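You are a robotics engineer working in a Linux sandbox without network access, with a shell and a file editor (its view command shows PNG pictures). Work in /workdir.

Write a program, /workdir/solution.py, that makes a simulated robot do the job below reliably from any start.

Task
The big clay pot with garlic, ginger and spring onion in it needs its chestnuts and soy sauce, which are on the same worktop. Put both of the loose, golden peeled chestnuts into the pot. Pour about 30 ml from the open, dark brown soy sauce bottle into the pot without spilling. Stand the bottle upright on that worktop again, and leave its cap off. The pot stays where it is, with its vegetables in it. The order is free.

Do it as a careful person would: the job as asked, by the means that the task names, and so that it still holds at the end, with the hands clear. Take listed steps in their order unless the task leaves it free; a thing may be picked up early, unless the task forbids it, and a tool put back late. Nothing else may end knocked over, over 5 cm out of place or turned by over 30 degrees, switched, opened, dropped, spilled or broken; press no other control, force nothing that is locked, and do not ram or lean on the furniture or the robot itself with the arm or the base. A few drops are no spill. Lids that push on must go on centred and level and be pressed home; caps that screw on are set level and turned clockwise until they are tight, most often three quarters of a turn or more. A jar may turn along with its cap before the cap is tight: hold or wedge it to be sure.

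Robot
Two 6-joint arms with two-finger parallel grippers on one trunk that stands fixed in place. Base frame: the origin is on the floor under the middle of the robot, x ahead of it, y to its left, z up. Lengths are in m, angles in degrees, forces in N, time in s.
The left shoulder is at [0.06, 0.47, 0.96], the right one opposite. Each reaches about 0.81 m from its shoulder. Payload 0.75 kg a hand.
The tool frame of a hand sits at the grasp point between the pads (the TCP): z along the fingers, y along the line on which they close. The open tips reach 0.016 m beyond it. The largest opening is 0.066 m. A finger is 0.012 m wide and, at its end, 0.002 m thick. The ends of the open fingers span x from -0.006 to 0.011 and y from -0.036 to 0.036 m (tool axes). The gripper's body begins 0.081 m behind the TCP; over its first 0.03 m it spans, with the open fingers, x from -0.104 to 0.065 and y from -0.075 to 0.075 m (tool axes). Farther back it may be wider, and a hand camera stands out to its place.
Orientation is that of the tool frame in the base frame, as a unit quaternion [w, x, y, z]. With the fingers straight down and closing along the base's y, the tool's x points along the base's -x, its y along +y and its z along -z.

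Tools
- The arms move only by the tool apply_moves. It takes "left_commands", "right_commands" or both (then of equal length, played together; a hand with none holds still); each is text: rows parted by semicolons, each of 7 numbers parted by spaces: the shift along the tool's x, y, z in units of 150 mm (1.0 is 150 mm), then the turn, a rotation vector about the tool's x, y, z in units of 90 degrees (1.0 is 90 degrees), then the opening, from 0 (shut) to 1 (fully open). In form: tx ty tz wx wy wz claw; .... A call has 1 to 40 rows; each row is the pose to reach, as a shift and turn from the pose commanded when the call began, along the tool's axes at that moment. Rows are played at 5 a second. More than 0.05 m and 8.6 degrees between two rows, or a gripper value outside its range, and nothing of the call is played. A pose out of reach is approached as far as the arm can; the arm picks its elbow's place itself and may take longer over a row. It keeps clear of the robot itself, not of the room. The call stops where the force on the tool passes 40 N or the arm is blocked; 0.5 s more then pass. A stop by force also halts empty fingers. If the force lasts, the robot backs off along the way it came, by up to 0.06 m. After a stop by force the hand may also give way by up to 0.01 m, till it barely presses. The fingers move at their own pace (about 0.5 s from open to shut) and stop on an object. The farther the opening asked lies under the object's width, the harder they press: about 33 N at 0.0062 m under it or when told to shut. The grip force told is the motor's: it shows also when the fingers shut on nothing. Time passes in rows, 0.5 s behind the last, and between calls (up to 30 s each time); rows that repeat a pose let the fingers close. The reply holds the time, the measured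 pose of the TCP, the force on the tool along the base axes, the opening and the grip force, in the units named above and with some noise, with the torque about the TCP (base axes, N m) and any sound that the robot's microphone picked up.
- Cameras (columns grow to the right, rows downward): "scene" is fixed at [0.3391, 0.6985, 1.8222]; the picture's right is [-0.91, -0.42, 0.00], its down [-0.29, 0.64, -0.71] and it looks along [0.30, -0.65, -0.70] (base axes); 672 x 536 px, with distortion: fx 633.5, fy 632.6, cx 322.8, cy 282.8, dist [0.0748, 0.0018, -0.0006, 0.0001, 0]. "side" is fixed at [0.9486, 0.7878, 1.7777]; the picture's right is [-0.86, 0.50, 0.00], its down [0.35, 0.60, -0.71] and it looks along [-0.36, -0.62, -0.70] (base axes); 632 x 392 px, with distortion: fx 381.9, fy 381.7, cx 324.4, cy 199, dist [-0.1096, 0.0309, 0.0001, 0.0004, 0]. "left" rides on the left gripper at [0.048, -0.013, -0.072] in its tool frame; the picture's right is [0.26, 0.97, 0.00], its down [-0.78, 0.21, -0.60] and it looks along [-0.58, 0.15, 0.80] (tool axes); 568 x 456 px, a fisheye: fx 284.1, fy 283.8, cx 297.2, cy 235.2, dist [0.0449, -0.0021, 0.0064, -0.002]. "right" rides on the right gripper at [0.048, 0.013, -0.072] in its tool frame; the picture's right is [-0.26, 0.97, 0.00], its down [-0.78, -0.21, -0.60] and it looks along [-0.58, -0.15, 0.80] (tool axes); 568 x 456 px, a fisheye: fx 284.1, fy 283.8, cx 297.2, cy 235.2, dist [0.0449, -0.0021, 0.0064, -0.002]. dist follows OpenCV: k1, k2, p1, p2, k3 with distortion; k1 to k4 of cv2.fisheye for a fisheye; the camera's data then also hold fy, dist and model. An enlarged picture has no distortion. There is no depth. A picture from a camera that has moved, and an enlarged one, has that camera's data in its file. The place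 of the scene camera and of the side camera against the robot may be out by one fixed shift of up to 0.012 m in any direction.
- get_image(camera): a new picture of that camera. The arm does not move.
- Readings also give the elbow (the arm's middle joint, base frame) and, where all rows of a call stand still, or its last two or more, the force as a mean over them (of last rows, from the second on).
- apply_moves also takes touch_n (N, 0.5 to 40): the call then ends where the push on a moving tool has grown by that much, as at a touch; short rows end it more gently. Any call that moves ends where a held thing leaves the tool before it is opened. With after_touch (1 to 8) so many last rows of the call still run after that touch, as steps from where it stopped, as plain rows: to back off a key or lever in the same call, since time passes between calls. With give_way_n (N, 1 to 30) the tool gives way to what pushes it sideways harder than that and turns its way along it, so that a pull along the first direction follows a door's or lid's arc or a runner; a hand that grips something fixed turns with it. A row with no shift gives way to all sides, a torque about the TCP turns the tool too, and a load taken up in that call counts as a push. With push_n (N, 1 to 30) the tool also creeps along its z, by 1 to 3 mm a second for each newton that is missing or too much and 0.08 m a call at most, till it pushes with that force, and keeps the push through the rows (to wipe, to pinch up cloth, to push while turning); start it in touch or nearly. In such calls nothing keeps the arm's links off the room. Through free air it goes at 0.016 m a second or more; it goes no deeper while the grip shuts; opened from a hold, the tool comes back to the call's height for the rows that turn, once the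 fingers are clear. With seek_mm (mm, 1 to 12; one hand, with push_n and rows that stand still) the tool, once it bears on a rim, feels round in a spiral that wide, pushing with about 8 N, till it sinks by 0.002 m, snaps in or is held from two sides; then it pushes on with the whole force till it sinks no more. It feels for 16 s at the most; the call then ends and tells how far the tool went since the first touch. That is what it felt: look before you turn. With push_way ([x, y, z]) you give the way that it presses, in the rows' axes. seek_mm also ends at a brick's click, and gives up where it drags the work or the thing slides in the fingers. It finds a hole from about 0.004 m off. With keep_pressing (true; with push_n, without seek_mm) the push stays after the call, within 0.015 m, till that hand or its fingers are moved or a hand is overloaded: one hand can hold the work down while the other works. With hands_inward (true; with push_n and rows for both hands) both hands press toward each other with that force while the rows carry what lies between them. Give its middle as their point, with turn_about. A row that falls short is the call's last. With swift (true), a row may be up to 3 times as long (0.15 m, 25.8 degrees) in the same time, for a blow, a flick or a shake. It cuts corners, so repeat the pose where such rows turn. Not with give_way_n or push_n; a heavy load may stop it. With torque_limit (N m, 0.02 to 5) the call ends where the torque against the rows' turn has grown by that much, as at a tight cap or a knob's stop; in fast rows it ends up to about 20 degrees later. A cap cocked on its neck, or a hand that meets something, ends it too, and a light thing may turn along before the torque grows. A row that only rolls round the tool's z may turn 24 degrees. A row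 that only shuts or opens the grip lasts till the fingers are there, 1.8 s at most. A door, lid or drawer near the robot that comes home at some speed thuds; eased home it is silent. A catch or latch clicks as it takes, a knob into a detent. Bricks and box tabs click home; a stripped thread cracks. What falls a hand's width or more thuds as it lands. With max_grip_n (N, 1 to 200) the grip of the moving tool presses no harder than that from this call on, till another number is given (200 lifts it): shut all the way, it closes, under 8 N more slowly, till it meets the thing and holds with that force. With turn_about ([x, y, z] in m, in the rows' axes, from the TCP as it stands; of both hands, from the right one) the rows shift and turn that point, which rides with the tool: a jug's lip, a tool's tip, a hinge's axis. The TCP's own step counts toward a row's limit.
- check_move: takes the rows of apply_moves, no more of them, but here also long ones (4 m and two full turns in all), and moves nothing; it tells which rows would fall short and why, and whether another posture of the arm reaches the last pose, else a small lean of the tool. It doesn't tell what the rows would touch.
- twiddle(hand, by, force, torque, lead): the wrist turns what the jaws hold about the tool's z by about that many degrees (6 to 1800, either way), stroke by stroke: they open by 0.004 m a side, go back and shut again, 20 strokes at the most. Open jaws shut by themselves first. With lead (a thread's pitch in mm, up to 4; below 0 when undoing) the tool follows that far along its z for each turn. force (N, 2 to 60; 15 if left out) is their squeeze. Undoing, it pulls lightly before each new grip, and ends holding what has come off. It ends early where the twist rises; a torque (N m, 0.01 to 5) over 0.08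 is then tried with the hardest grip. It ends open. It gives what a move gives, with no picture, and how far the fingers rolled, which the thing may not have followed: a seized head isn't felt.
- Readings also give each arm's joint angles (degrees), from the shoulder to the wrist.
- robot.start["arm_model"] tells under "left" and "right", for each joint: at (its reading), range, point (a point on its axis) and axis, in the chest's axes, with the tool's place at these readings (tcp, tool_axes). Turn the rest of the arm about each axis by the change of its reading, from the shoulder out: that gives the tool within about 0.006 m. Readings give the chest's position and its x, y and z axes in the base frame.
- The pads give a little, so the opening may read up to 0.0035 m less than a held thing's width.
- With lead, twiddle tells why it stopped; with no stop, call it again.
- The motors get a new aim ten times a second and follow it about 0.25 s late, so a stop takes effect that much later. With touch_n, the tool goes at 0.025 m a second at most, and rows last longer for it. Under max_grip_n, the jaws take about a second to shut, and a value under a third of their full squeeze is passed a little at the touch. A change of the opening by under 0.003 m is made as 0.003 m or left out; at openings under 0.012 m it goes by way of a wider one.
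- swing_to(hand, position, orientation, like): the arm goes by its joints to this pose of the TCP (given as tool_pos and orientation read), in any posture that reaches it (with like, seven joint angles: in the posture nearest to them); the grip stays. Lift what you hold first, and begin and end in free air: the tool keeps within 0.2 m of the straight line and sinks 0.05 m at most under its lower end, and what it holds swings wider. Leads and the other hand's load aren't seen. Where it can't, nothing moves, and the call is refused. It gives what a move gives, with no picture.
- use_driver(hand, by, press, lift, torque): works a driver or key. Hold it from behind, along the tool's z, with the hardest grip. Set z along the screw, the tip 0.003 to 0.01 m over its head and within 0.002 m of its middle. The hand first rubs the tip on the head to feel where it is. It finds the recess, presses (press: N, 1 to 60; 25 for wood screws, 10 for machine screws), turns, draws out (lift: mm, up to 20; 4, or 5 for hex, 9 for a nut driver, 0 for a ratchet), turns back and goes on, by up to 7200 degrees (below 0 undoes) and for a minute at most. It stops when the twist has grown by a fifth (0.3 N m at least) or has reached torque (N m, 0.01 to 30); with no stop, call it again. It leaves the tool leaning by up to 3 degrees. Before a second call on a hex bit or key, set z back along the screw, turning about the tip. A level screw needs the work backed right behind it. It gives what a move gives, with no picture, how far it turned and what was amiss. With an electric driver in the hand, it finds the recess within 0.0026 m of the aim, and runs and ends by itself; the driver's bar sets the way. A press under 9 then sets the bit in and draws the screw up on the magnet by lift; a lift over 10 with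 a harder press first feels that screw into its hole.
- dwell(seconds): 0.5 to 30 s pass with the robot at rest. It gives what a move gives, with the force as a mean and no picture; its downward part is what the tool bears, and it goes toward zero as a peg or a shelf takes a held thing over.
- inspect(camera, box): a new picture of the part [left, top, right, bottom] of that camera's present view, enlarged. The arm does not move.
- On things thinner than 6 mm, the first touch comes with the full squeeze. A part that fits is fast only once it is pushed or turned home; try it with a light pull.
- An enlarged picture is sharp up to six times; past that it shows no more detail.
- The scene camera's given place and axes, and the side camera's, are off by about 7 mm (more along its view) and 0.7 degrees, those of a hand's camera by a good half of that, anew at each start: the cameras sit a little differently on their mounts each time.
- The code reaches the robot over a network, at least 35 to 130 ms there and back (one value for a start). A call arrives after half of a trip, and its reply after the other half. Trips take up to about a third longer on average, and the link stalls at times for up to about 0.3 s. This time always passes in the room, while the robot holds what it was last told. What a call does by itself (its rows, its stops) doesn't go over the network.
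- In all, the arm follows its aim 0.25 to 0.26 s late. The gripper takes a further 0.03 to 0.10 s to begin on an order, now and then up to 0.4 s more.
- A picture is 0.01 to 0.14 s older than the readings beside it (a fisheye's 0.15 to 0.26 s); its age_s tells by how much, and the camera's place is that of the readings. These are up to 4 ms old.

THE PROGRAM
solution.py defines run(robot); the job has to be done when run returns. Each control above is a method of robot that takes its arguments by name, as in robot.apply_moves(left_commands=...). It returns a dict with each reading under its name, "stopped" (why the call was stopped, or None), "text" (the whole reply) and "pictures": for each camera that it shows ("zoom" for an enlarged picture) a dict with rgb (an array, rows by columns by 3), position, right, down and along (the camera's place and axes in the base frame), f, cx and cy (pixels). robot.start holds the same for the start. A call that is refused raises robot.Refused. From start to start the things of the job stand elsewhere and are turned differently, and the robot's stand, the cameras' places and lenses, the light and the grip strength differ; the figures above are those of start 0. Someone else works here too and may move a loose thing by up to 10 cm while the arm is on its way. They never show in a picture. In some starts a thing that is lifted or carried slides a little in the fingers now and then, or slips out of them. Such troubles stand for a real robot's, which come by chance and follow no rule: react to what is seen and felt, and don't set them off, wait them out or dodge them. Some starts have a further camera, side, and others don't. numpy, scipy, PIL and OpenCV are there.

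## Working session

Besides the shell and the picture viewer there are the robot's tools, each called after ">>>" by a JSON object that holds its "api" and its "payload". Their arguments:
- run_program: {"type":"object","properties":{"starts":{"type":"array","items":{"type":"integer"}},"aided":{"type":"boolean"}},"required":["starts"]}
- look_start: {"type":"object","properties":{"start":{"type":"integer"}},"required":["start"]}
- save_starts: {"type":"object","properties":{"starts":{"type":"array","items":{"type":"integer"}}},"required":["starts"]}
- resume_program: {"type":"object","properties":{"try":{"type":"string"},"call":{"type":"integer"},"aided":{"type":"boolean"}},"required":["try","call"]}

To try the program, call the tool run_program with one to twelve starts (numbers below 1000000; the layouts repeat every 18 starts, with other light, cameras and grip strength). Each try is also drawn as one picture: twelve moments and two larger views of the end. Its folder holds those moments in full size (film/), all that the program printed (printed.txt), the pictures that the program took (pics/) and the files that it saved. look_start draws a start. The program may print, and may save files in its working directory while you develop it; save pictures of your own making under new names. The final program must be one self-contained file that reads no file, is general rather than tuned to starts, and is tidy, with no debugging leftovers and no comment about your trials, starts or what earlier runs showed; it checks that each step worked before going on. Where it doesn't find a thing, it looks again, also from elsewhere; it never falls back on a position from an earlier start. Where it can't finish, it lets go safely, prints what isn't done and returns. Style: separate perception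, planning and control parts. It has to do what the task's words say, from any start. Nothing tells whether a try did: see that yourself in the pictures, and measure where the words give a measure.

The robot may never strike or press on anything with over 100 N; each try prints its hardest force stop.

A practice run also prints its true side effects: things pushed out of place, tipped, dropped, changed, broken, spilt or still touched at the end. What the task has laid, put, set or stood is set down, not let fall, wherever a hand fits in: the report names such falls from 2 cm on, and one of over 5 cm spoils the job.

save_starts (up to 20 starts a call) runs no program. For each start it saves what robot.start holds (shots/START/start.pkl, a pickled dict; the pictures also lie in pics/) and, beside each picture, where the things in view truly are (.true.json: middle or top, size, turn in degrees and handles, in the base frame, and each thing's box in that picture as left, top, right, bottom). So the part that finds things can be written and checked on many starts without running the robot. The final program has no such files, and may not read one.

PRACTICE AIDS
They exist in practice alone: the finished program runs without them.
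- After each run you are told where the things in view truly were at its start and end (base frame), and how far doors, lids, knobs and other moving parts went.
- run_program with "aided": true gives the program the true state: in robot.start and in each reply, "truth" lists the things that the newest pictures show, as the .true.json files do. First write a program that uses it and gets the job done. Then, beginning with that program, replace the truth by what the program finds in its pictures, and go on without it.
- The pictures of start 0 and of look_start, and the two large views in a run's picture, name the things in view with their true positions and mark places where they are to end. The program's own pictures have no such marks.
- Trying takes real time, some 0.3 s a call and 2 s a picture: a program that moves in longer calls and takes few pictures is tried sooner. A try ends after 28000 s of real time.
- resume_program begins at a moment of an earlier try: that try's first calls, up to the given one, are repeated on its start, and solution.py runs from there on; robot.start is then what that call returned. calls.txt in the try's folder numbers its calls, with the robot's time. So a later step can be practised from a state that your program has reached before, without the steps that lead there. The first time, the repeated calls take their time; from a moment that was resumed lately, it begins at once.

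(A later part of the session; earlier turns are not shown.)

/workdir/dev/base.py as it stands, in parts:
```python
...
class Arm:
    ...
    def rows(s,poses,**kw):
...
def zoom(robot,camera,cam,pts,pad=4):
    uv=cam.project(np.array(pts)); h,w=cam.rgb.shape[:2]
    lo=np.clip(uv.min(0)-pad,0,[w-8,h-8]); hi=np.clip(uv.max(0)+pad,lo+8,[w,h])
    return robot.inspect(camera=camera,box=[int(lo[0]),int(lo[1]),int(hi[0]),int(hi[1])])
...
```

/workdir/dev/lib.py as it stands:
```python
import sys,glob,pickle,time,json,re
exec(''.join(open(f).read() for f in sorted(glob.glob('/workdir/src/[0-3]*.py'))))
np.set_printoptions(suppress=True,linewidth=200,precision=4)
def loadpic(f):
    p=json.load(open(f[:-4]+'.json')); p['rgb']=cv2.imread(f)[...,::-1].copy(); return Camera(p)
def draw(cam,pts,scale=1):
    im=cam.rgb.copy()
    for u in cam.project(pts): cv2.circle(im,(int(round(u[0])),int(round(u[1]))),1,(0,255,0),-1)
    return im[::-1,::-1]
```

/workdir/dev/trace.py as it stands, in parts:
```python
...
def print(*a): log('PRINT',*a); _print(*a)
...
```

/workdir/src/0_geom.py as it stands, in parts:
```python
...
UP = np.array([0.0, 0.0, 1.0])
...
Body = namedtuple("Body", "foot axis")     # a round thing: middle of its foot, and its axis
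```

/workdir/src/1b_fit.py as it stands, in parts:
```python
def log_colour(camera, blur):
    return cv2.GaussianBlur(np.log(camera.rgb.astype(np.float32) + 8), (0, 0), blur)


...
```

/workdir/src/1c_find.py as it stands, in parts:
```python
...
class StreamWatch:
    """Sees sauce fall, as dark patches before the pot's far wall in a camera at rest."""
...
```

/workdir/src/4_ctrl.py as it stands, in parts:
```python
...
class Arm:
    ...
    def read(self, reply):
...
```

View /workdir/dev/v.png

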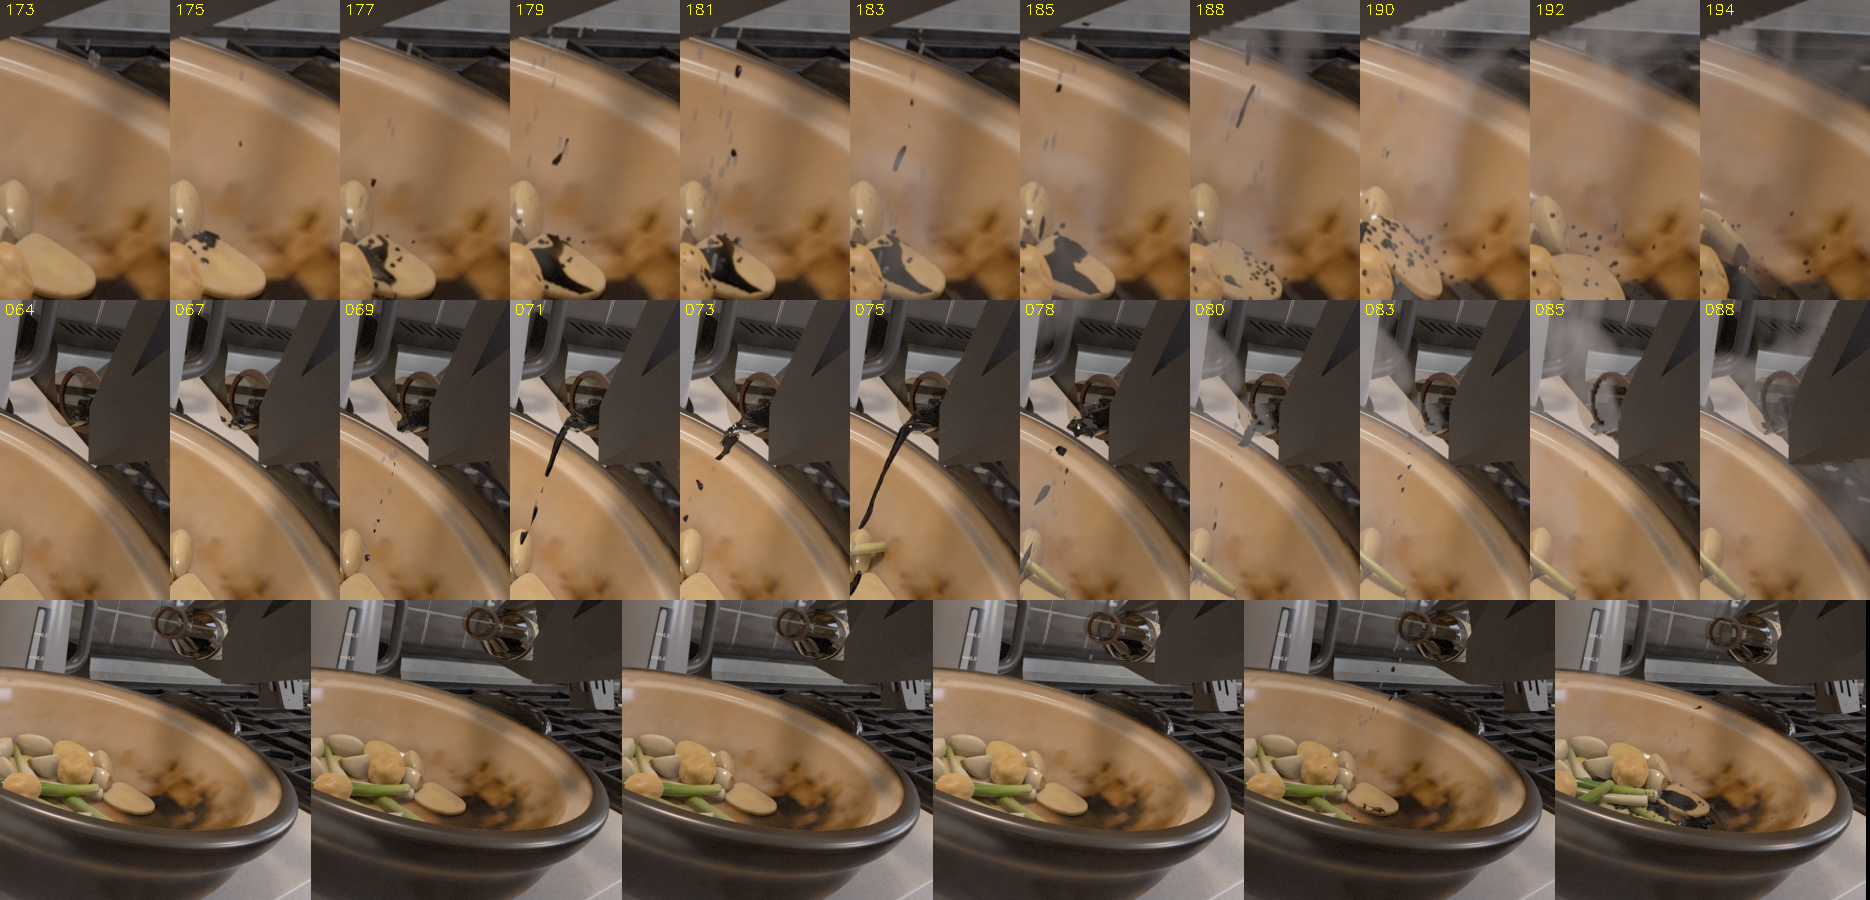

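```bash
cd /workdir && cat > dev/t8.py <<'EOF'
exec(open('/workdir/dev/lib.py').read())
out=[]
for d,lo,hi,pot,spot in (('012_start4',138,177,[.618,.019,.905],[.64,-.02,1.09]),('013_start0',213,250,[.6153,-.0903,.9056],[.60,-.125,1.09])):
    fs=[f for f in sorted(glob.glob(f'runs/{d}/pics/*zoom.png')) if lo<=int(f.split('/')[-1][:3])<=hi]
    cams=[loadpic(f) for f in fs]; W=StreamWatch(cams[0],Body(np.array(pot),UP),np.array(spot))
    past=[]; rows=[]; vis=[]
    for c in cams:
        red=log_colour(c,1.2)[...,0]
        if past:
            ref=cv2.erode(np.min(past[-2:],0),np.ones((5,5),np.uint8))
            ch=red-ref-np.median((red-past[-1])[W.window])
            rows.append([int(((ch<-t)&W.window).sum()*W.pixel_area*10)/10 for t in (.06,.1,.15,.25)])
            v=np.clip(200+ch*900,0,255).astype(np.uint8); v[~W.window]//=2; vis.append(cv2.resize(v[::-1,::-1],(400,400)))
        past.append(red)
    print(d,c.size,W.pixel_area); print(np.array(rows).T); out.append(np.hstack(vis[-4:]))
cv2.imwrite('dev/v.png',np.vstack(out))
EOF
python3 dev/t8.py
```

```text
012_start4 [568 568] 0.15438742842697228
[[ 23.4   0.    0.    0.    0.    0.    0.    0.    0.    0.    0.    0.1   0.    0.    0.    0.  204.2 376. ]
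 [  0.    0.    0.    0.    0.    0.    0.    0.    0.    0.    0.    0.    0.    0.    0.    0.  170.5 337.1]
 [  0.    0.    0.    0.    0.    0.    0.    0.    0.    0.    0.    0.    0.    0.    0.    0.  148.5 312.9]
 [  0.    0.    0.    0.    0.    0.    0.    0.    0.    0.    0.    0.    0.    0.    0.    0.  125.  279.5]]
013_start0 [568 568] 0.24843651990969737
[[ 0.2  0.   0.   0.2  0.   0.   0.   0.   0.   0.   0.   0.   0.   0.   0.   0.  79.7]
 [ 0.   0.   0.   0.   0.   0.   0.   0.   0.   0.   0.   0.   0.   0.   0.   0.  36.2]
 [ 0.   0.   0.   0.   0.   0.   0.   0.   0.   0.   0.   0.   0.   0.   0.   0.  16.8]
 [ 0.   0.   0.   0.   0.   0.   0.   0.   0.   0.   0.   0.   0.   0.   0.   0.   9.6]]
```

View /workdir/dev/v.png

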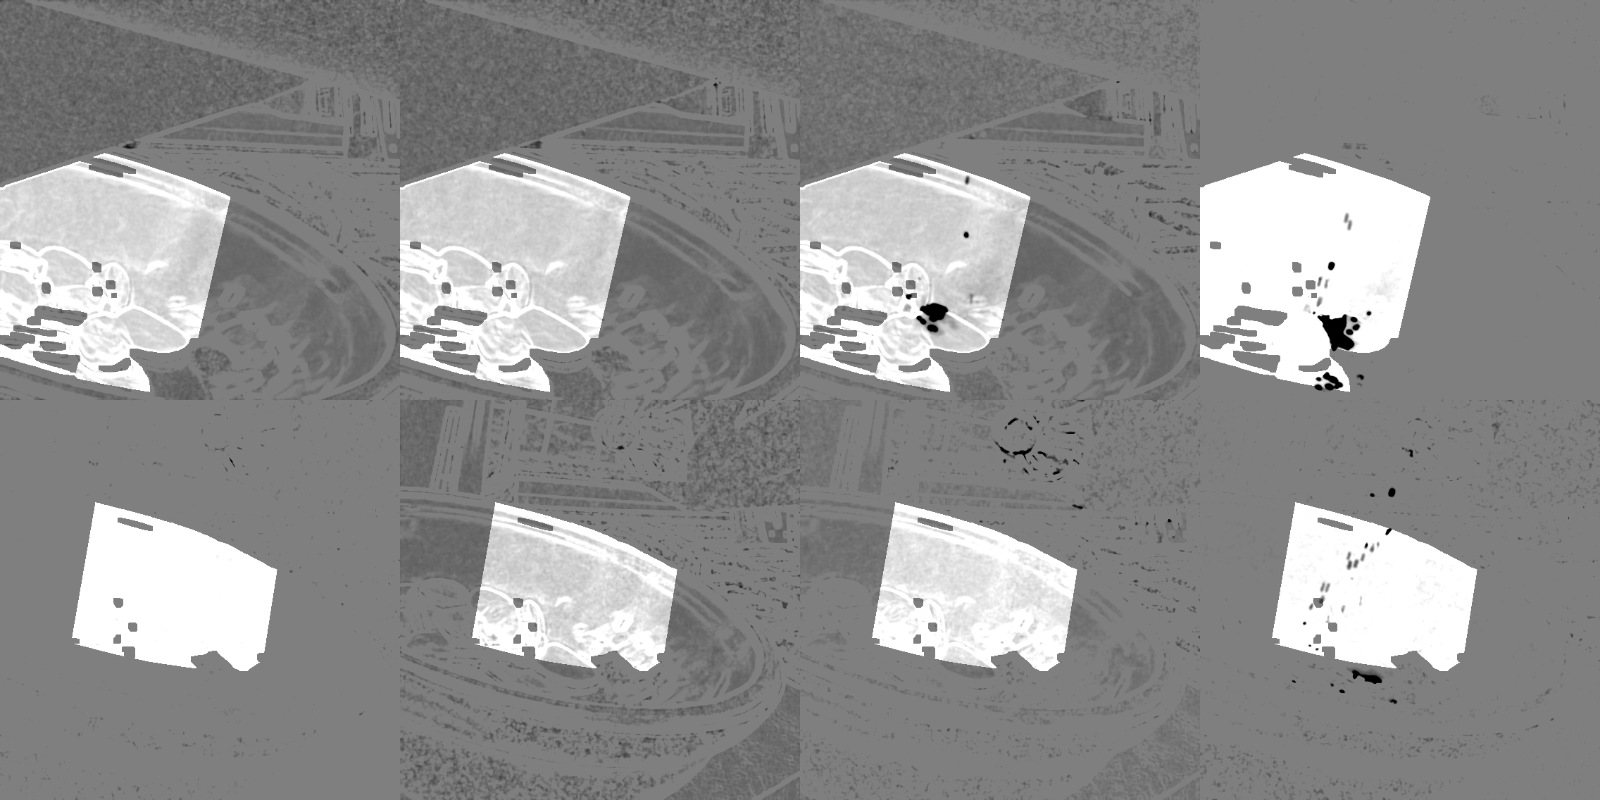

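```bash
cd /workdir && ls && wc -l src/*.py && cat mk.sh && cat src/0_geom.py src/1a_cam.py
```

```text
dev
mk.sh
pics
runs
shots
solution.py
src
start0
  102 src/0_geom.py
   63 src/1a_cam.py
  144 src/1b_fit.py
  210 src/1c_find.py
   85 src/2_kin.py
  203 src/3_plan.py
  137 src/4_ctrl.py
  373 src/5_job.py
 1317 total
#!/bin/sh
# mk.sh [extra files]: builds solution.py
cd /workdir; cat src/*.py "$@" > solution.py; python3 -m py_compile solution.py && rm -rf __pycache__
"""Puts the two chestnuts into the clay pot and pours about 30 ml of soy sauce after them.

Lengths are in m, angles in degrees and volumes in ml.  The parts are geometry,
perception (pictures to places), planning (places to poses), control (poses to
moves) and the job, which ties them together and checks every step.
"""
import warnings
from collections import namedtuple

import cv2
import numpy as np
from scipy.optimize import least_squares
from scipy.spatial.transform import Rotation

# ======================================================================================
# Sizes of the things, and geometry
# ======================================================================================

UP = np.array([0.0, 0.0, 1.0])
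WORKTOP = 0.91
FULL_OPENING = 0.066

RIM_RADIUS, RIM_HEIGHT = 0.145, 0.095      # where the pot's pale inside meets its dark lip
NUT_HEIGHT = 0.011                         # of a chestnut's middle over what it lies on
BOTTLE_HEIGHT = 0.188
BOTTLE_WALL = np.array([[0.027, 0.005], [0.0269, 0.109], [0.0256, 0.116],
                        [0.0128, 0.1527], [0.0129, 0.186]])          # radius, height
LABEL_EDGES = (0.0293, 0.0873, 0.0984)
SAUCE_RADIUS = 0.0259


class Trouble(Exception):
    """A step did not work."""


def unit(v):
    return v / np.linalg.norm(v, axis=-1, keepdims=True)


def turn(rotation_vector):
    return Rotation.from_rotvec(rotation_vector).as_matrix()


def turn_between(a, b):
    """The least rotation that takes direction a to direction b."""
    normal = np.cross(a, b)
    size = np.linalg.norm(normal) + 1e-12
    return turn(normal / size * np.arctan2(size, a @ b))


def angle_between(a, b):
    return np.degrees(np.arccos(np.clip(unit(a) @ unit(b), -1, 1)))


def across(axis, toward=(0.8, 0.6, 0.0)):
    """Two directions at right angles to an axis, the first as near to `toward` as may be."""
    first = unit(toward - (axis @ toward) * axis)
    return first, np.cross(axis, first)


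def heading(yaw):
    return np.array([np.cos(np.radians(yaw)), np.sin(np.radians(yaw)), 0.0])


def bearing(v):
    return np.degrees(np.arctan2(v[1], v[0]))


def at_height(p, z):
    return np.array([p[0], p[1], z])


def tool_axes(yaw, pitch, roll=0.0):
    """Axes of a tool that points toward `yaw`, `pitch` below level, camera underneath."""
    level = np.array([[0.0, 0.0, 1.0], [0.0, 1.0, 0.0], [-1.0, 0.0, 0.0]])
    return Rotation.from_euler("ZYX", [yaw, pitch, roll], degrees=True).as_matrix() @ level


class Pose(namedtuple("Pose", "p R")):
    """Place and axes of a tool."""

    def to_base(self, points):
        return self.p + np.asarray(points) @ self.R.T

    def to_tool(self, points):
        return (np.asarray(points) - self.p) @ self.R

    def shifted(self, shift):
        return Pose(self.p + shift, self.R)

    def backed(self, distance):
        return self.shifted(-distance * self.R[:, 2])


def pose_with(point, place, axes):
    """The pose with these axes that brings a point of the tool frame to a place."""
    return Pose(place - axes @ point, axes)


Body = namedtuple("Body", "foot axis")     # a round thing: middle of its foot, and its axis


# ======================================================================================
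# Perception
# ======================================================================================

class Camera:
    """A picture with the lens and the place that it was taken from."""

    def __init__(self, picture):
        self.rgb = np.asarray(picture["rgb"])
        self.size = np.array(self.rgb.shape[1::-1])
        self.position = np.array(picture["position"], float)
        axes = np.stack([picture["right"], picture["down"], picture["along"]], 1)
        self.axes = Rotation.from_matrix(axes).as_matrix()
        self.focal = np.array([picture["f"], picture.get("fy", picture["f"])], float)
        self.centre = np.array([picture["cx"], picture["cy"]], float)
        self.dist = np.array(picture.get("dist", np.zeros(5)), float)
        self.fisheye = picture.get("model") == "fisheye"

    def swing(self, pivot, rotation):
        self.position, self.axes = pivot + rotation @ (self.position - pivot), rotation @ self.axes

    def project(self, points):
        x, y, z = np.moveaxis((np.asarray(points, float) - self.position) @ self.axes, -1, 0)
        if self.fisheye:
            off = np.hypot(x, y) + 1e-12
            angle = np.minimum(np.arctan2(off, z), 1.6)
            scale = angle * np.polyval(np.r_[self.dist[::-1], 1], angle ** 2) / off
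            x, y = x * scale, y * scale
        else:
            k1, k2, p1, p2, k3 = self.dist
            x, y = x / np.maximum(z, 1e-3), y / np.maximum(z, 1e-3)
            r2 = np.minimum(x * x + y * y, 2.0)
            scale = 1 + r2 * (k1 + r2 * (k2 + r2 * k3))
            x, y = (x * scale + 2 * p1 * x * y + p2 * (r2 + 2 * x * x),
                    y * scale + 2 * p2 * x * y + p1 * (r2 + 2 * y * y))
        return np.stack([x, y], -1) * self.focal + self.centre

    def rays(self, pixels):
        lens = np.eye(3)
        lens[[0, 1], [0, 1]], lens[:2, 2] = self.focal, self.centre
        undistort = cv2.fisheye.undistortPoints if self.fisheye else cv2.undistortPoints
        flat = undistort(np.asarray(pixels, float).reshape(-1, 1, 2), lens, self.dist)[:, 0]
        return unit(np.c_[flat, np.ones(len(flat))] @ self.axes.T)

    def shows(self, pixels):
        return ((pixels > 2) & (pixels < self.size - 3)).all(-1)

    def box(self, points):
        pixels = self.project(points)
        low = np.clip(pixels.min(0), 0, self.size - 12)
        high = np.clip(pixels.max(0), low + 12, self.size)
        return [int(v) for v in (*low, *high)]


def sample(image, pixels):
    """The image's values between pixels; zero outside it."""
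    flat = np.asarray(pixels, np.float32).reshape(-1, 2)
    sheet = np.pad(flat, ((0, -len(flat) % 1024), (0, 0))).reshape(-1, 1024, 2)
    values = cv2.remap(image, sheet, None, cv2.INTER_LINEAR, borderMode=cv2.BORDER_CONSTANT)
    channels = image.shape[2:]
    return values.reshape((-1,) + channels)[:len(flat)].reshape(pixels.shape[:-1] + channels)
```

```bash
cd /workdir && cat src/1b_fit.py src/1c_find.py
```

```text
def log_colour(camera, blur):
    return cv2.GaussianBlur(np.log(camera.rgb.astype(np.float32) + 8), (0, 0), blur)


def gradients(image):
    return [cv2.Sobel(image, -1, dx, 1 - dx, ksize=1) / 2 for dx in (1, 0)]


def orange(camera):
    """From 0 to 1: how much a pixel has the colour of a chestnut or of the pot's inside."""
    colour = log_colour(camera, 0.8)
    warmth = colour[..., 0] - colour[..., 2]
    bright = colour[..., 0] - np.percentile(colour[..., 0], 97)
    return np.clip((warmth - 0.35) / 0.25, 0, 1) * np.clip((bright + 1.5) / 0.5, 0, 1)


class Edges:
    """Measures how well the points of an outline lie on edges that run their way."""

    FAIR = 0.05                            # the slope of log colour that counts as half an edge

    def __init__(self, camera):
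        self.camera = camera
        gx, gy = gradients(log_colour(camera, 1.2))
        self.field = np.dstack([(gx * gx).sum(2), (gx * gy).sum(2), (gy * gy).sum(2)])

    def energy(self, pixels, normals):
        xx, xy, yy = np.moveaxis(sample(self.field, pixels), -1, 0)
        nx, ny = np.moveaxis(normals, -1, 0)
        along = xx * nx * nx + 2 * xy * nx * ny + yy * ny * ny
        return np.maximum(along - 4 * (xx + yy - along), 0)

    def lay(self, points, tangents):
        pixels = self.camera.project(points)
        way = unit(self.camera.project(points + tangents * 1e-4) - pixels + 1e-12)
        return pixels, np.stack([-way[..., 1], way[..., 0]], -1)

    def score(self, points, tangents):
        energy = self.energy(*self.lay(points, tangents))
        return (energy / (energy + self.FAIR ** 2)).mean(-1)

    def offsets(self, pixels, normals, reach):
        """How far along each normal the nearest edge lies, and how sure that is."""
        steps = np.arange(-int(2.5 * reach) - 2, int(2.5 * reach) + 2.5, 0.5)
        energy = self.energy(pixels[:, None] + normals[:, None] * steps[:, None], normals[:, None])
        peak = (energy >= np.roll(energy, 1, 1)) & (energy > np.roll(energy, -1, 1))
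        weight = peak * energy / (energy + self.FAIR ** 2) * np.exp(-(steps / reach) ** 2 / 2)
        total = weight.sum(1)
        return (weight * steps).sum(1) / (total + 1e-9), total / (total + 0.3)

    def fit(self, outline, spread, reaches):
        """The parameters, near zero by `spread`, that put outline(parameters) on the edges."""
        x, prior = np.zeros(len(spread)), np.diag(1 / np.array(spread) ** 2)
        for reach in np.repeat(reaches, 2):
            pixels, normals = self.lay(*outline(x))
            offset, weight = self.offsets(pixels, normals, reach)
            slope = np.stack([((self.camera.project(outline(x + dx)[0]) - pixels) * normals).sum(1)
                              for dx in np.eye(len(x)) * 1e-4], 1) / 1e-4
            weight = weight / (reach ** 2 + offset ** 2)
            x = x + np.linalg.solve(slope.T @ (slope * weight[:, None]) + prior,
                                    slope.T @ (weight * offset) - prior @ x)
        return x, self.score(*outline(x))

    def fit_body(self, shape, body, lean, reaches=(4, 3, 2, 1.5, 1)):
        """Shifts and leans a round body till its outline fits; returns it with its score."""
        sideways = np.array(across(body.axis))

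        def moved(x):
            axis = unit(body.axis + x[3:] @ sideways)
            return Body(body.foot + x[:3] + (body.axis - axis) * 0.09, axis)

        x, score = self.fit(lambda x: shape(moved(x), self.camera.position),
                            [0.02, 0.02, 0.02, lean, lean], reaches)
        return moved(x), score


class RimEdges(Edges):
    """Only edges that are orange on their inner side and dark on their outer side."""

    def __init__(self, camera):
        self.camera, self.orange = camera, orange(camera)
        self.field = np.dstack(gradients(log_colour(camera, 1.2)[..., 0]))

    def energy(self, pixels, normals):
        fall = np.maximum(-(sample(self.field, pixels) * normals).sum(-1), 0)
        inside = np.maximum(*(sample(self.orange, pixels - normals * d) for d in (2, 5)))
        return (fall * inside * (1 - sample(self.orange, pixels + normals * 3))) ** 2


def ring(body, radius, height, angles, eye):
    """Points and tangents of a circle round a body; angle 0 is the side that faces the eye."""
    front, side = across(body.axis, eye - body.foot)
    cos, sin = np.cos(np.radians(angles))[:, None], np.sin(np.radians(angles))[:, None]
    return (body.foot + height * body.axis + radius * (cos * front + sin * side),
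            cos * side - sin * front)


def pot_outline(pot, eye):
    return ring(pot, RIM_RADIUS, RIM_HEIGHT, np.arange(0, 360, 3), eye)


def bottle_outline(bottle, eye):
    front, side = across(bottle.axis, eye - bottle.foot)
    distance, height = (eye - bottle.foot) @ front, (eye - bottle.foot) @ bottle.axis
    parts = [ring(bottle, 0.0269, 0.0025, np.linspace(-70, 70, 24), eye),
             ring(bottle, 0.0158, 0.171, np.linspace(-90, 90, 12), eye),
             ring(bottle, 0.0132, BOTTLE_HEIGHT, np.arange(0, 360, 24), eye)]
    parts += [ring(bottle, 0.0276, z, np.linspace(-50, 50, 10), eye) for z in LABEL_EDGES]
    for low, high, count in zip(BOTTLE_WALL, BOTTLE_WALL[1:], (36, 3, 16, 12)):
        radius, z = np.linspace(low, high, 2 * count + 1)[1::2].T[..., None]
        taper = (high[0] - low[0]) / (high[1] - low[1])
        cos = np.clip((radius + taper * (height - z)) / distance, -1, 1)
        for sign in (-1, 1):
            out = cos * front + sign * np.sqrt(1 - cos ** 2) * side
            parts.append((bottle.foot + radius * out + z * bottle.axis, out * taper + bottle.axis))
    return tuple(np.vstack(part) for part in zip(*parts))


def find_pot(camera, leans=(0,)):
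    """The pot's place and score; `leans` are the errors of the camera's pitch to allow for."""
    edges, cell = RimEdges(camera), 0.006
    grid = np.stack(np.meshgrid(np.arange(0.2, 1.3, cell), np.arange(-0.8, 0.8, cell),
                                [WORKTOP + RIM_HEIGHT], indexing="ij"), -1)[:, :, 0]
    beyond = np.hypot(*np.mgrid[-29:30, -29:30]) * cell - RIM_RADIUS
    kernel = (abs(beyond + 0.012) < 0.011) - 1.0 * (abs(beyond - 0.014) < 0.011)
    found = []
    for lean in leans:
        tilt = turn(unit(np.cross(camera.axes[:, 2], UP)) * np.radians(lean))
        plane = camera.position + (grid - camera.position) @ tilt.T
        votes = cv2.filter2D(sample(edges.orange, camera.project(plane)), -1, kernel)
        centre = plane.reshape(-1, 3)[votes.argmax()]
        guess = Body(centre - tilt[:, 2] * RIM_HEIGHT, tilt[:, 2])
        found.append(edges.fit_body(pot_outline, guess, 0.06 if len(leans) > 1 else 0.005,
                                    (8, 6, 4, 3, 2, 1.5, 1)))
    return max(found, key=lambda item: item[1])


def refind_pot(camera, pot):
    """The pot from so near that only a part of its rim is in view, with that part's score."""
    pot, score = RimEdges(camera).fit_body(pot_outline, pot, 0.02, (14, 10, 8, 6, 4, 3, 2, 1.5, 1))
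    in_view = camera.shows(camera.project(pot_outline(pot, camera.position)[0])).mean()
    return pot, score / max(in_view, 0.4)


def best_bottle(edges, guesses, shifts, keep):
    """Tries a bottle at every guess moved by every shift, and fits the best few."""
    tried = []
    for guess in guesses:
        points, tangents = bottle_outline(guess, edges.camera.position)
        scores = edges.score(points[::2] + shifts[:, None], tangents[::2])
        tried += [(score, guess.foot + shift, guess.axis) for score, shift in zip(scores, shifts)]
    fits, used = [], []
    for _, foot, axis in sorted(tried, key=lambda item: -item[0]):
        if all(np.linalg.norm(foot - other) > 0.012 for other in used):
            used.append(foot)
            fits.append(edges.fit_body(bottle_outline, Body(foot, axis), 0.08, (6, 4, 3, 2, 1.5, 1)))
        if len(fits) == keep:
            break
    return max(fits, key=lambda item: item[1])


def find_bottle(camera, feet, tile):
    """The bottle that stands within the square tiles round the given feet, with its score."""
    steps = np.arange(-tile / 2, tile / 2, 0.004)
    shifts = np.array([[x, y, 0] for x in steps for y in steps])
    return best_bottle(Edges(camera), [Body(foot, UP) for foot in feet], shifts, 6)


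def refind_bottle(camera, bottle, span):
    """The bottle within about `span` of where it is thought to be, with its score."""
    sight = bottle.foot + bottle.axis * 0.09 - camera.position
    ways = np.array([*across(unit(sight), bottle.axis), unit(sight)])
    steps = np.arange(-span, span + 1e-6, max(np.linalg.norm(sight) / 110, span / 14))
    shifts = np.array([[a, b, c] for a in steps for b in steps for c in (-span / 2, 0, span / 2)])
    return best_bottle(Edges(camera), [bottle], shifts @ ways, 4)


def refind_held(camera, pose, held):
    """The bottle in the hand (tool frame), which may have slid or swung between the pads."""
    swings = [pose.R @ turn([0, angle, 0]) for angle in np.radians(np.arange(-24, 25, 3))]
    shifts = np.mgrid[-20:21:2, 0:1, -8:9:4].reshape(3, -1).T * 0.001
    found, score = best_bottle(Edges(camera), [Body(pose.p + axes @ held.foot, axes @ held.axis)
                                               for axes in swings], shifts @ pose.R.T, 3)
    return Body(pose.to_tool(found.foot), pose.R.T @ found.axis), score


def bottle_corners(bottle, eye):
    side = across(bottle.axis, eye - bottle.foot)[1]
    return [bottle.foot + bottle.axis * z + side * y + np.cross(side, bottle.axis) * x
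            for z, reach in ((-0.005, 0.035), (0.11, 0.04), (BOTTLE_HEIGHT, 0.022))
            for x in (-reach, reach) for y in (-reach, reach)]


def sauce_level(camera, bottle):
    """The sauce's height in a bottle seen steeply from above, by the far edge of its surface."""
    eye, step = camera.position, 0.0002
    heights = np.arange(0.03, 0.0955, step)
    wall = (ring(bottle, SAUCE_RADIUS, 0, np.linspace(115, 245, 53), eye)[0]
            + heights[:, None, None] * bottle.axis)
    red = log_colour(camera, 0.8)[..., 0]
    above, below = (sum(sample(red, camera.project(wall + bottle.axis * sign * d))
                        for d in (0.0005, 0.001)) / 2 for sign in (1, -1))
    # The label may hide a point whose line of sight leaves the bottle below the label's top.
    sight, outward = unit(eye - wall), wall[0] - bottle.foot - heights[0] * bottle.axis
    rise = sight @ bottle.axis
    chord = -2 * (sight * outward).sum(-1) / (1 - rise ** 2)
    open_to_view = heights[:, None] + chord * rise > LABEL_EDGES[-1] + 0.002
    scores = ((np.tanh((above - below) / 0.7) * open_to_view).sum(1)
              / np.maximum(open_to_view.sum(1), 25))
    if scores.max() < 0.2:
        return None
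    first = np.argmax(scores > 0.6 * scores.max())
    return heights[first + scores[first:first + 12].argmax()]


def finger_outline(pose, width):
    """The edges of the two fingertips that a hand's camera sees against the room."""
    edges = (([-0.0023, 0, 0.016], [0.0073, 0, 0.016], 6),
             ([-0.0023, 0, 0.016], [-0.0092, 0, -0.024], 12),
             ([0.0073, 0.0018, 0.016], [0.0171, 0.0145, -0.024], 12))
    points, tangents = [], []
    for sign in (-1, 1):
        for start, end, count in edges:
            line = (np.linspace(start, end, 2 * count + 1)[1::2] + [0, width / 2, 0]) * [1, sign, 1]
            points.append(line)
            tangents.append(np.tile(unit(line[-1] - line[0]), (count, 1)))
    return pose.to_base(np.vstack(points)), np.vstack(tangents) @ pose.R.T


def mount_error(camera, pose, width):
    """How far a hand's camera sits from its given place (tool axes), with the score."""
    edges, (points, tangents) = Edges(camera), finger_outline(pose, width)
    shifts = np.mgrid[-9:10, -9:10, -10:11:2].reshape(3, -1).T * 0.001
    rough = shifts[edges.score(points - (shifts @ pose.R.T)[:, None], tangents).argmax()]
    fine, score = edges.fit(lambda x: (points - pose.R @ (rough + x), tangents),
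                            [0.004] * 3, (3, 2, 1.5))
    return rough + fine, score


Blob = namedtuple("Blob", "ray radii clean")   # radii in radians, the smaller first


def split_touching(mask):
    """Parts a mask of round things that touch, by the largest discs that fit into it."""
    depth = cv2.distanceTransform(mask, cv2.DIST_L2, 5)
    pixels, depths = np.c_[columns, rows], depth[rows, columns]
    best = depths.argmax()
    beyond = np.linalg.norm(pixels - pixels[best], axis=1) - depths[best]
    second = np.where(beyond > 0.45 * depths[best], depths, 0).argmax()
    waist = sample(depth, np.linspace(pixels[best], pixels[second], 20)).min()
    if depths[second] < 0.55 * depths[best] or waist > 0.9 * depths[second] - 1:
        return [pixels]
    nearer = beyond < np.linalg.norm(pixels - pixels[second], axis=1) - depths[second]
    return [pixels[nearer], pixels[~nearer]]


def golden_blobs(camera):
    """Roundish golden patches; a `clean` one has the colour and the pale surround of a chestnut."""
    colour = log_colour(camera, 0.8)
    warmth, redness = colour[..., 0] - colour[..., 2], colour[..., 0] - colour[..., 1]
    bright = colour[..., 0] - np.percentile(colour[..., 0], 97)
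    pale = (bright > -0.7) & (colour[..., 0] < 5.5)
    pale &= warmth <= np.percentile(warmth[pale], 50)
    warmth, redness = warmth - np.median(warmth[pale]), redness - np.median(redness[pale])
    glare = colour[..., 0] > np.log(253)   # where red is cut off, the colours read paler
    mask = np.where(glare, warmth > 0.17, (warmth > 0.31) & (redness > 0.04) & (bright > -1.5))
    mask = cv2.morphologyEx(mask.astype(np.uint8), cv2.MORPH_OPEN, np.ones((3, 3), np.uint8))
    golden = glare | ((warmth > 0.42) & (redness > 0.1) & (redness < 0.36) & (bright > -1.0))
    bare = (warmth < 0.25) & (redness > -0.12) & (bright > -1.0)
    blobs = []
    for contour in cv2.findContours(mask, cv2.RETR_EXTERNAL, cv2.CHAIN_APPROX_NONE)[0]:
        if len(contour) < 12 or not camera.shows(contour[:, 0]).all():
            continue
        whole = cv2.drawContours(np.zeros_like(mask), [contour], 0, 1, cv2.FILLED)
        surround = (cv2.dilate(whole, np.ones((9, 9), np.uint8))
                    > cv2.dilate(whole, np.ones((5, 5), np.uint8)))
        for part in split_touching(whole):
            hull = cv2.fillConvexPoly(np.zeros_like(mask), cv2.convexHull(part), 1) > 0
            if len(part) < 12 or mask[hull].mean() < 0.8:
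                continue
            rays = camera.rays(np.argwhere(hull)[:, ::-1])
            radii = 2 * np.sqrt(np.abs(np.linalg.eigvalsh(np.cov(rays.T))[1:]))
            radii -= 0.7 / camera.focal[0]     # blur widens a patch
            clean = golden[hull].mean() > 0.5 and bare[surround].mean() > 0.65
            if radii[0] > 0.55 * radii[1]:
                blobs.append(Blob(unit(rays.mean(0)), radii, clean))
    return blobs


def find_nuts(camera, pot):
    """The chestnuts that lie on the worktop that the pot stands on."""
    nuts = []
    for blob in golden_blobs(camera):
        distance = (pot.foot[2] + NUT_HEIGHT - camera.position[2]) / min(blob.ray[2], -0.1)
        place, sizes = camera.position + distance * blob.ray, 2 * blob.radii * distance
        at_rim = camera.position + blob.ray * (distance - RIM_HEIGHT / max(-blob.ray[2], 0.1))
        if (blob.clean and sizes[0] > 0.018 and 0.024 < sizes[1] < 0.048
                and np.linalg.norm((at_rim - pot.foot)[:2]) > RIM_RADIUS
                and place[0] > pot.foot[0] - 0.17 and np.linalg.norm(place - pot.foot) < 0.55):
            nuts.append(place)
    return nuts


def nut_blob(camera, nut, gate):
    """The patch of a chestnut's size whose ray passes nearest to `nut`, if within `gate`."""
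    sight = nut - camera.position
    distance = np.linalg.norm(sight)
    blobs = [(np.linalg.norm(blob.ray * distance - sight), blob) for blob in golden_blobs(camera)
             if 0.011 < blob.radii[1] * distance < 0.027]
    miss, blob = min(blobs, key=lambda item: item[0], default=(np.inf, None))
    return blob if miss < gate else None


def locate_nut(sightings, guess, doubt, radius, radius_doubt):
    """Middle, radius and misfit of a chestnut from (eye, blob) pairs; the last ray counts most."""
    def misfit(x):
        errors = [(x[:3] - guess) / doubt, [(x[3] - radius) / radius_doubt]]
        for age, (eye, blob) in enumerate(reversed(sightings)):
            sight = x[:3] - eye
            errors.append((unit(sight) - blob.ray) / (0.012 if age else 0.002))
            errors.append([(blob.radii[1] * np.linalg.norm(sight) / x[3] - 1) / 0.025])
        return np.concatenate(errors)

    best = least_squares(misfit, np.r_[guess, radius], x_scale=0.01)
    return best.x[:3], best.x[3], np.abs(best.fun[4:]).max()


class StreamWatch:
    """Sees sauce fall, as dark patches before the pot's far wall in a camera at rest."""

    def __init__(self, camera, pot, spot):
        rows, columns = np.indices(camera.rgb.shape[:2])
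        rays = camera.rays(np.c_[columns.ravel(), rows.ravel()]).reshape(*rows.shape, 3)
        toward = at_height(spot - camera.position, 0)
        passing = camera.position + rays * (toward @ toward / (rays @ toward))[..., None]
        rim = camera.project(pot_outline(pot, camera.position)[0]).astype(np.int32)
        inside = cv2.fillConvexPoly(np.zeros(rows.shape, np.uint8), cv2.convexHull(rim), 1)
        self.window = ((inside > 0) & (passing[..., 2] < pot.foot[2] + RIM_HEIGHT + 0.035)
                       & (np.linalg.norm((passing - spot)[..., :2], axis=-1) < 0.065)
                       & (orange(camera) > 0.5))
        self.window = cv2.erode(self.window.astype(np.uint8), np.ones((7, 7), np.uint8)) > 0
        self.pixel_area = (1000 * np.linalg.norm(toward) / camera.focal[0]) ** 2
        self.past = [log_colour(camera, 1.0)[..., 0]]

    def dark_area(self, camera):
        """Square millimetres of the window that have gone dark since the last few pictures."""
        red = log_colour(camera, 1.0)[..., 0]
        change = red - np.median(self.past, 0)
        self.past = self.past[-2:] + [red]
        darker = change - np.median(change[self.window]) < -0.3
        return (darker & self.window).sum() * self.pixel_area
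```

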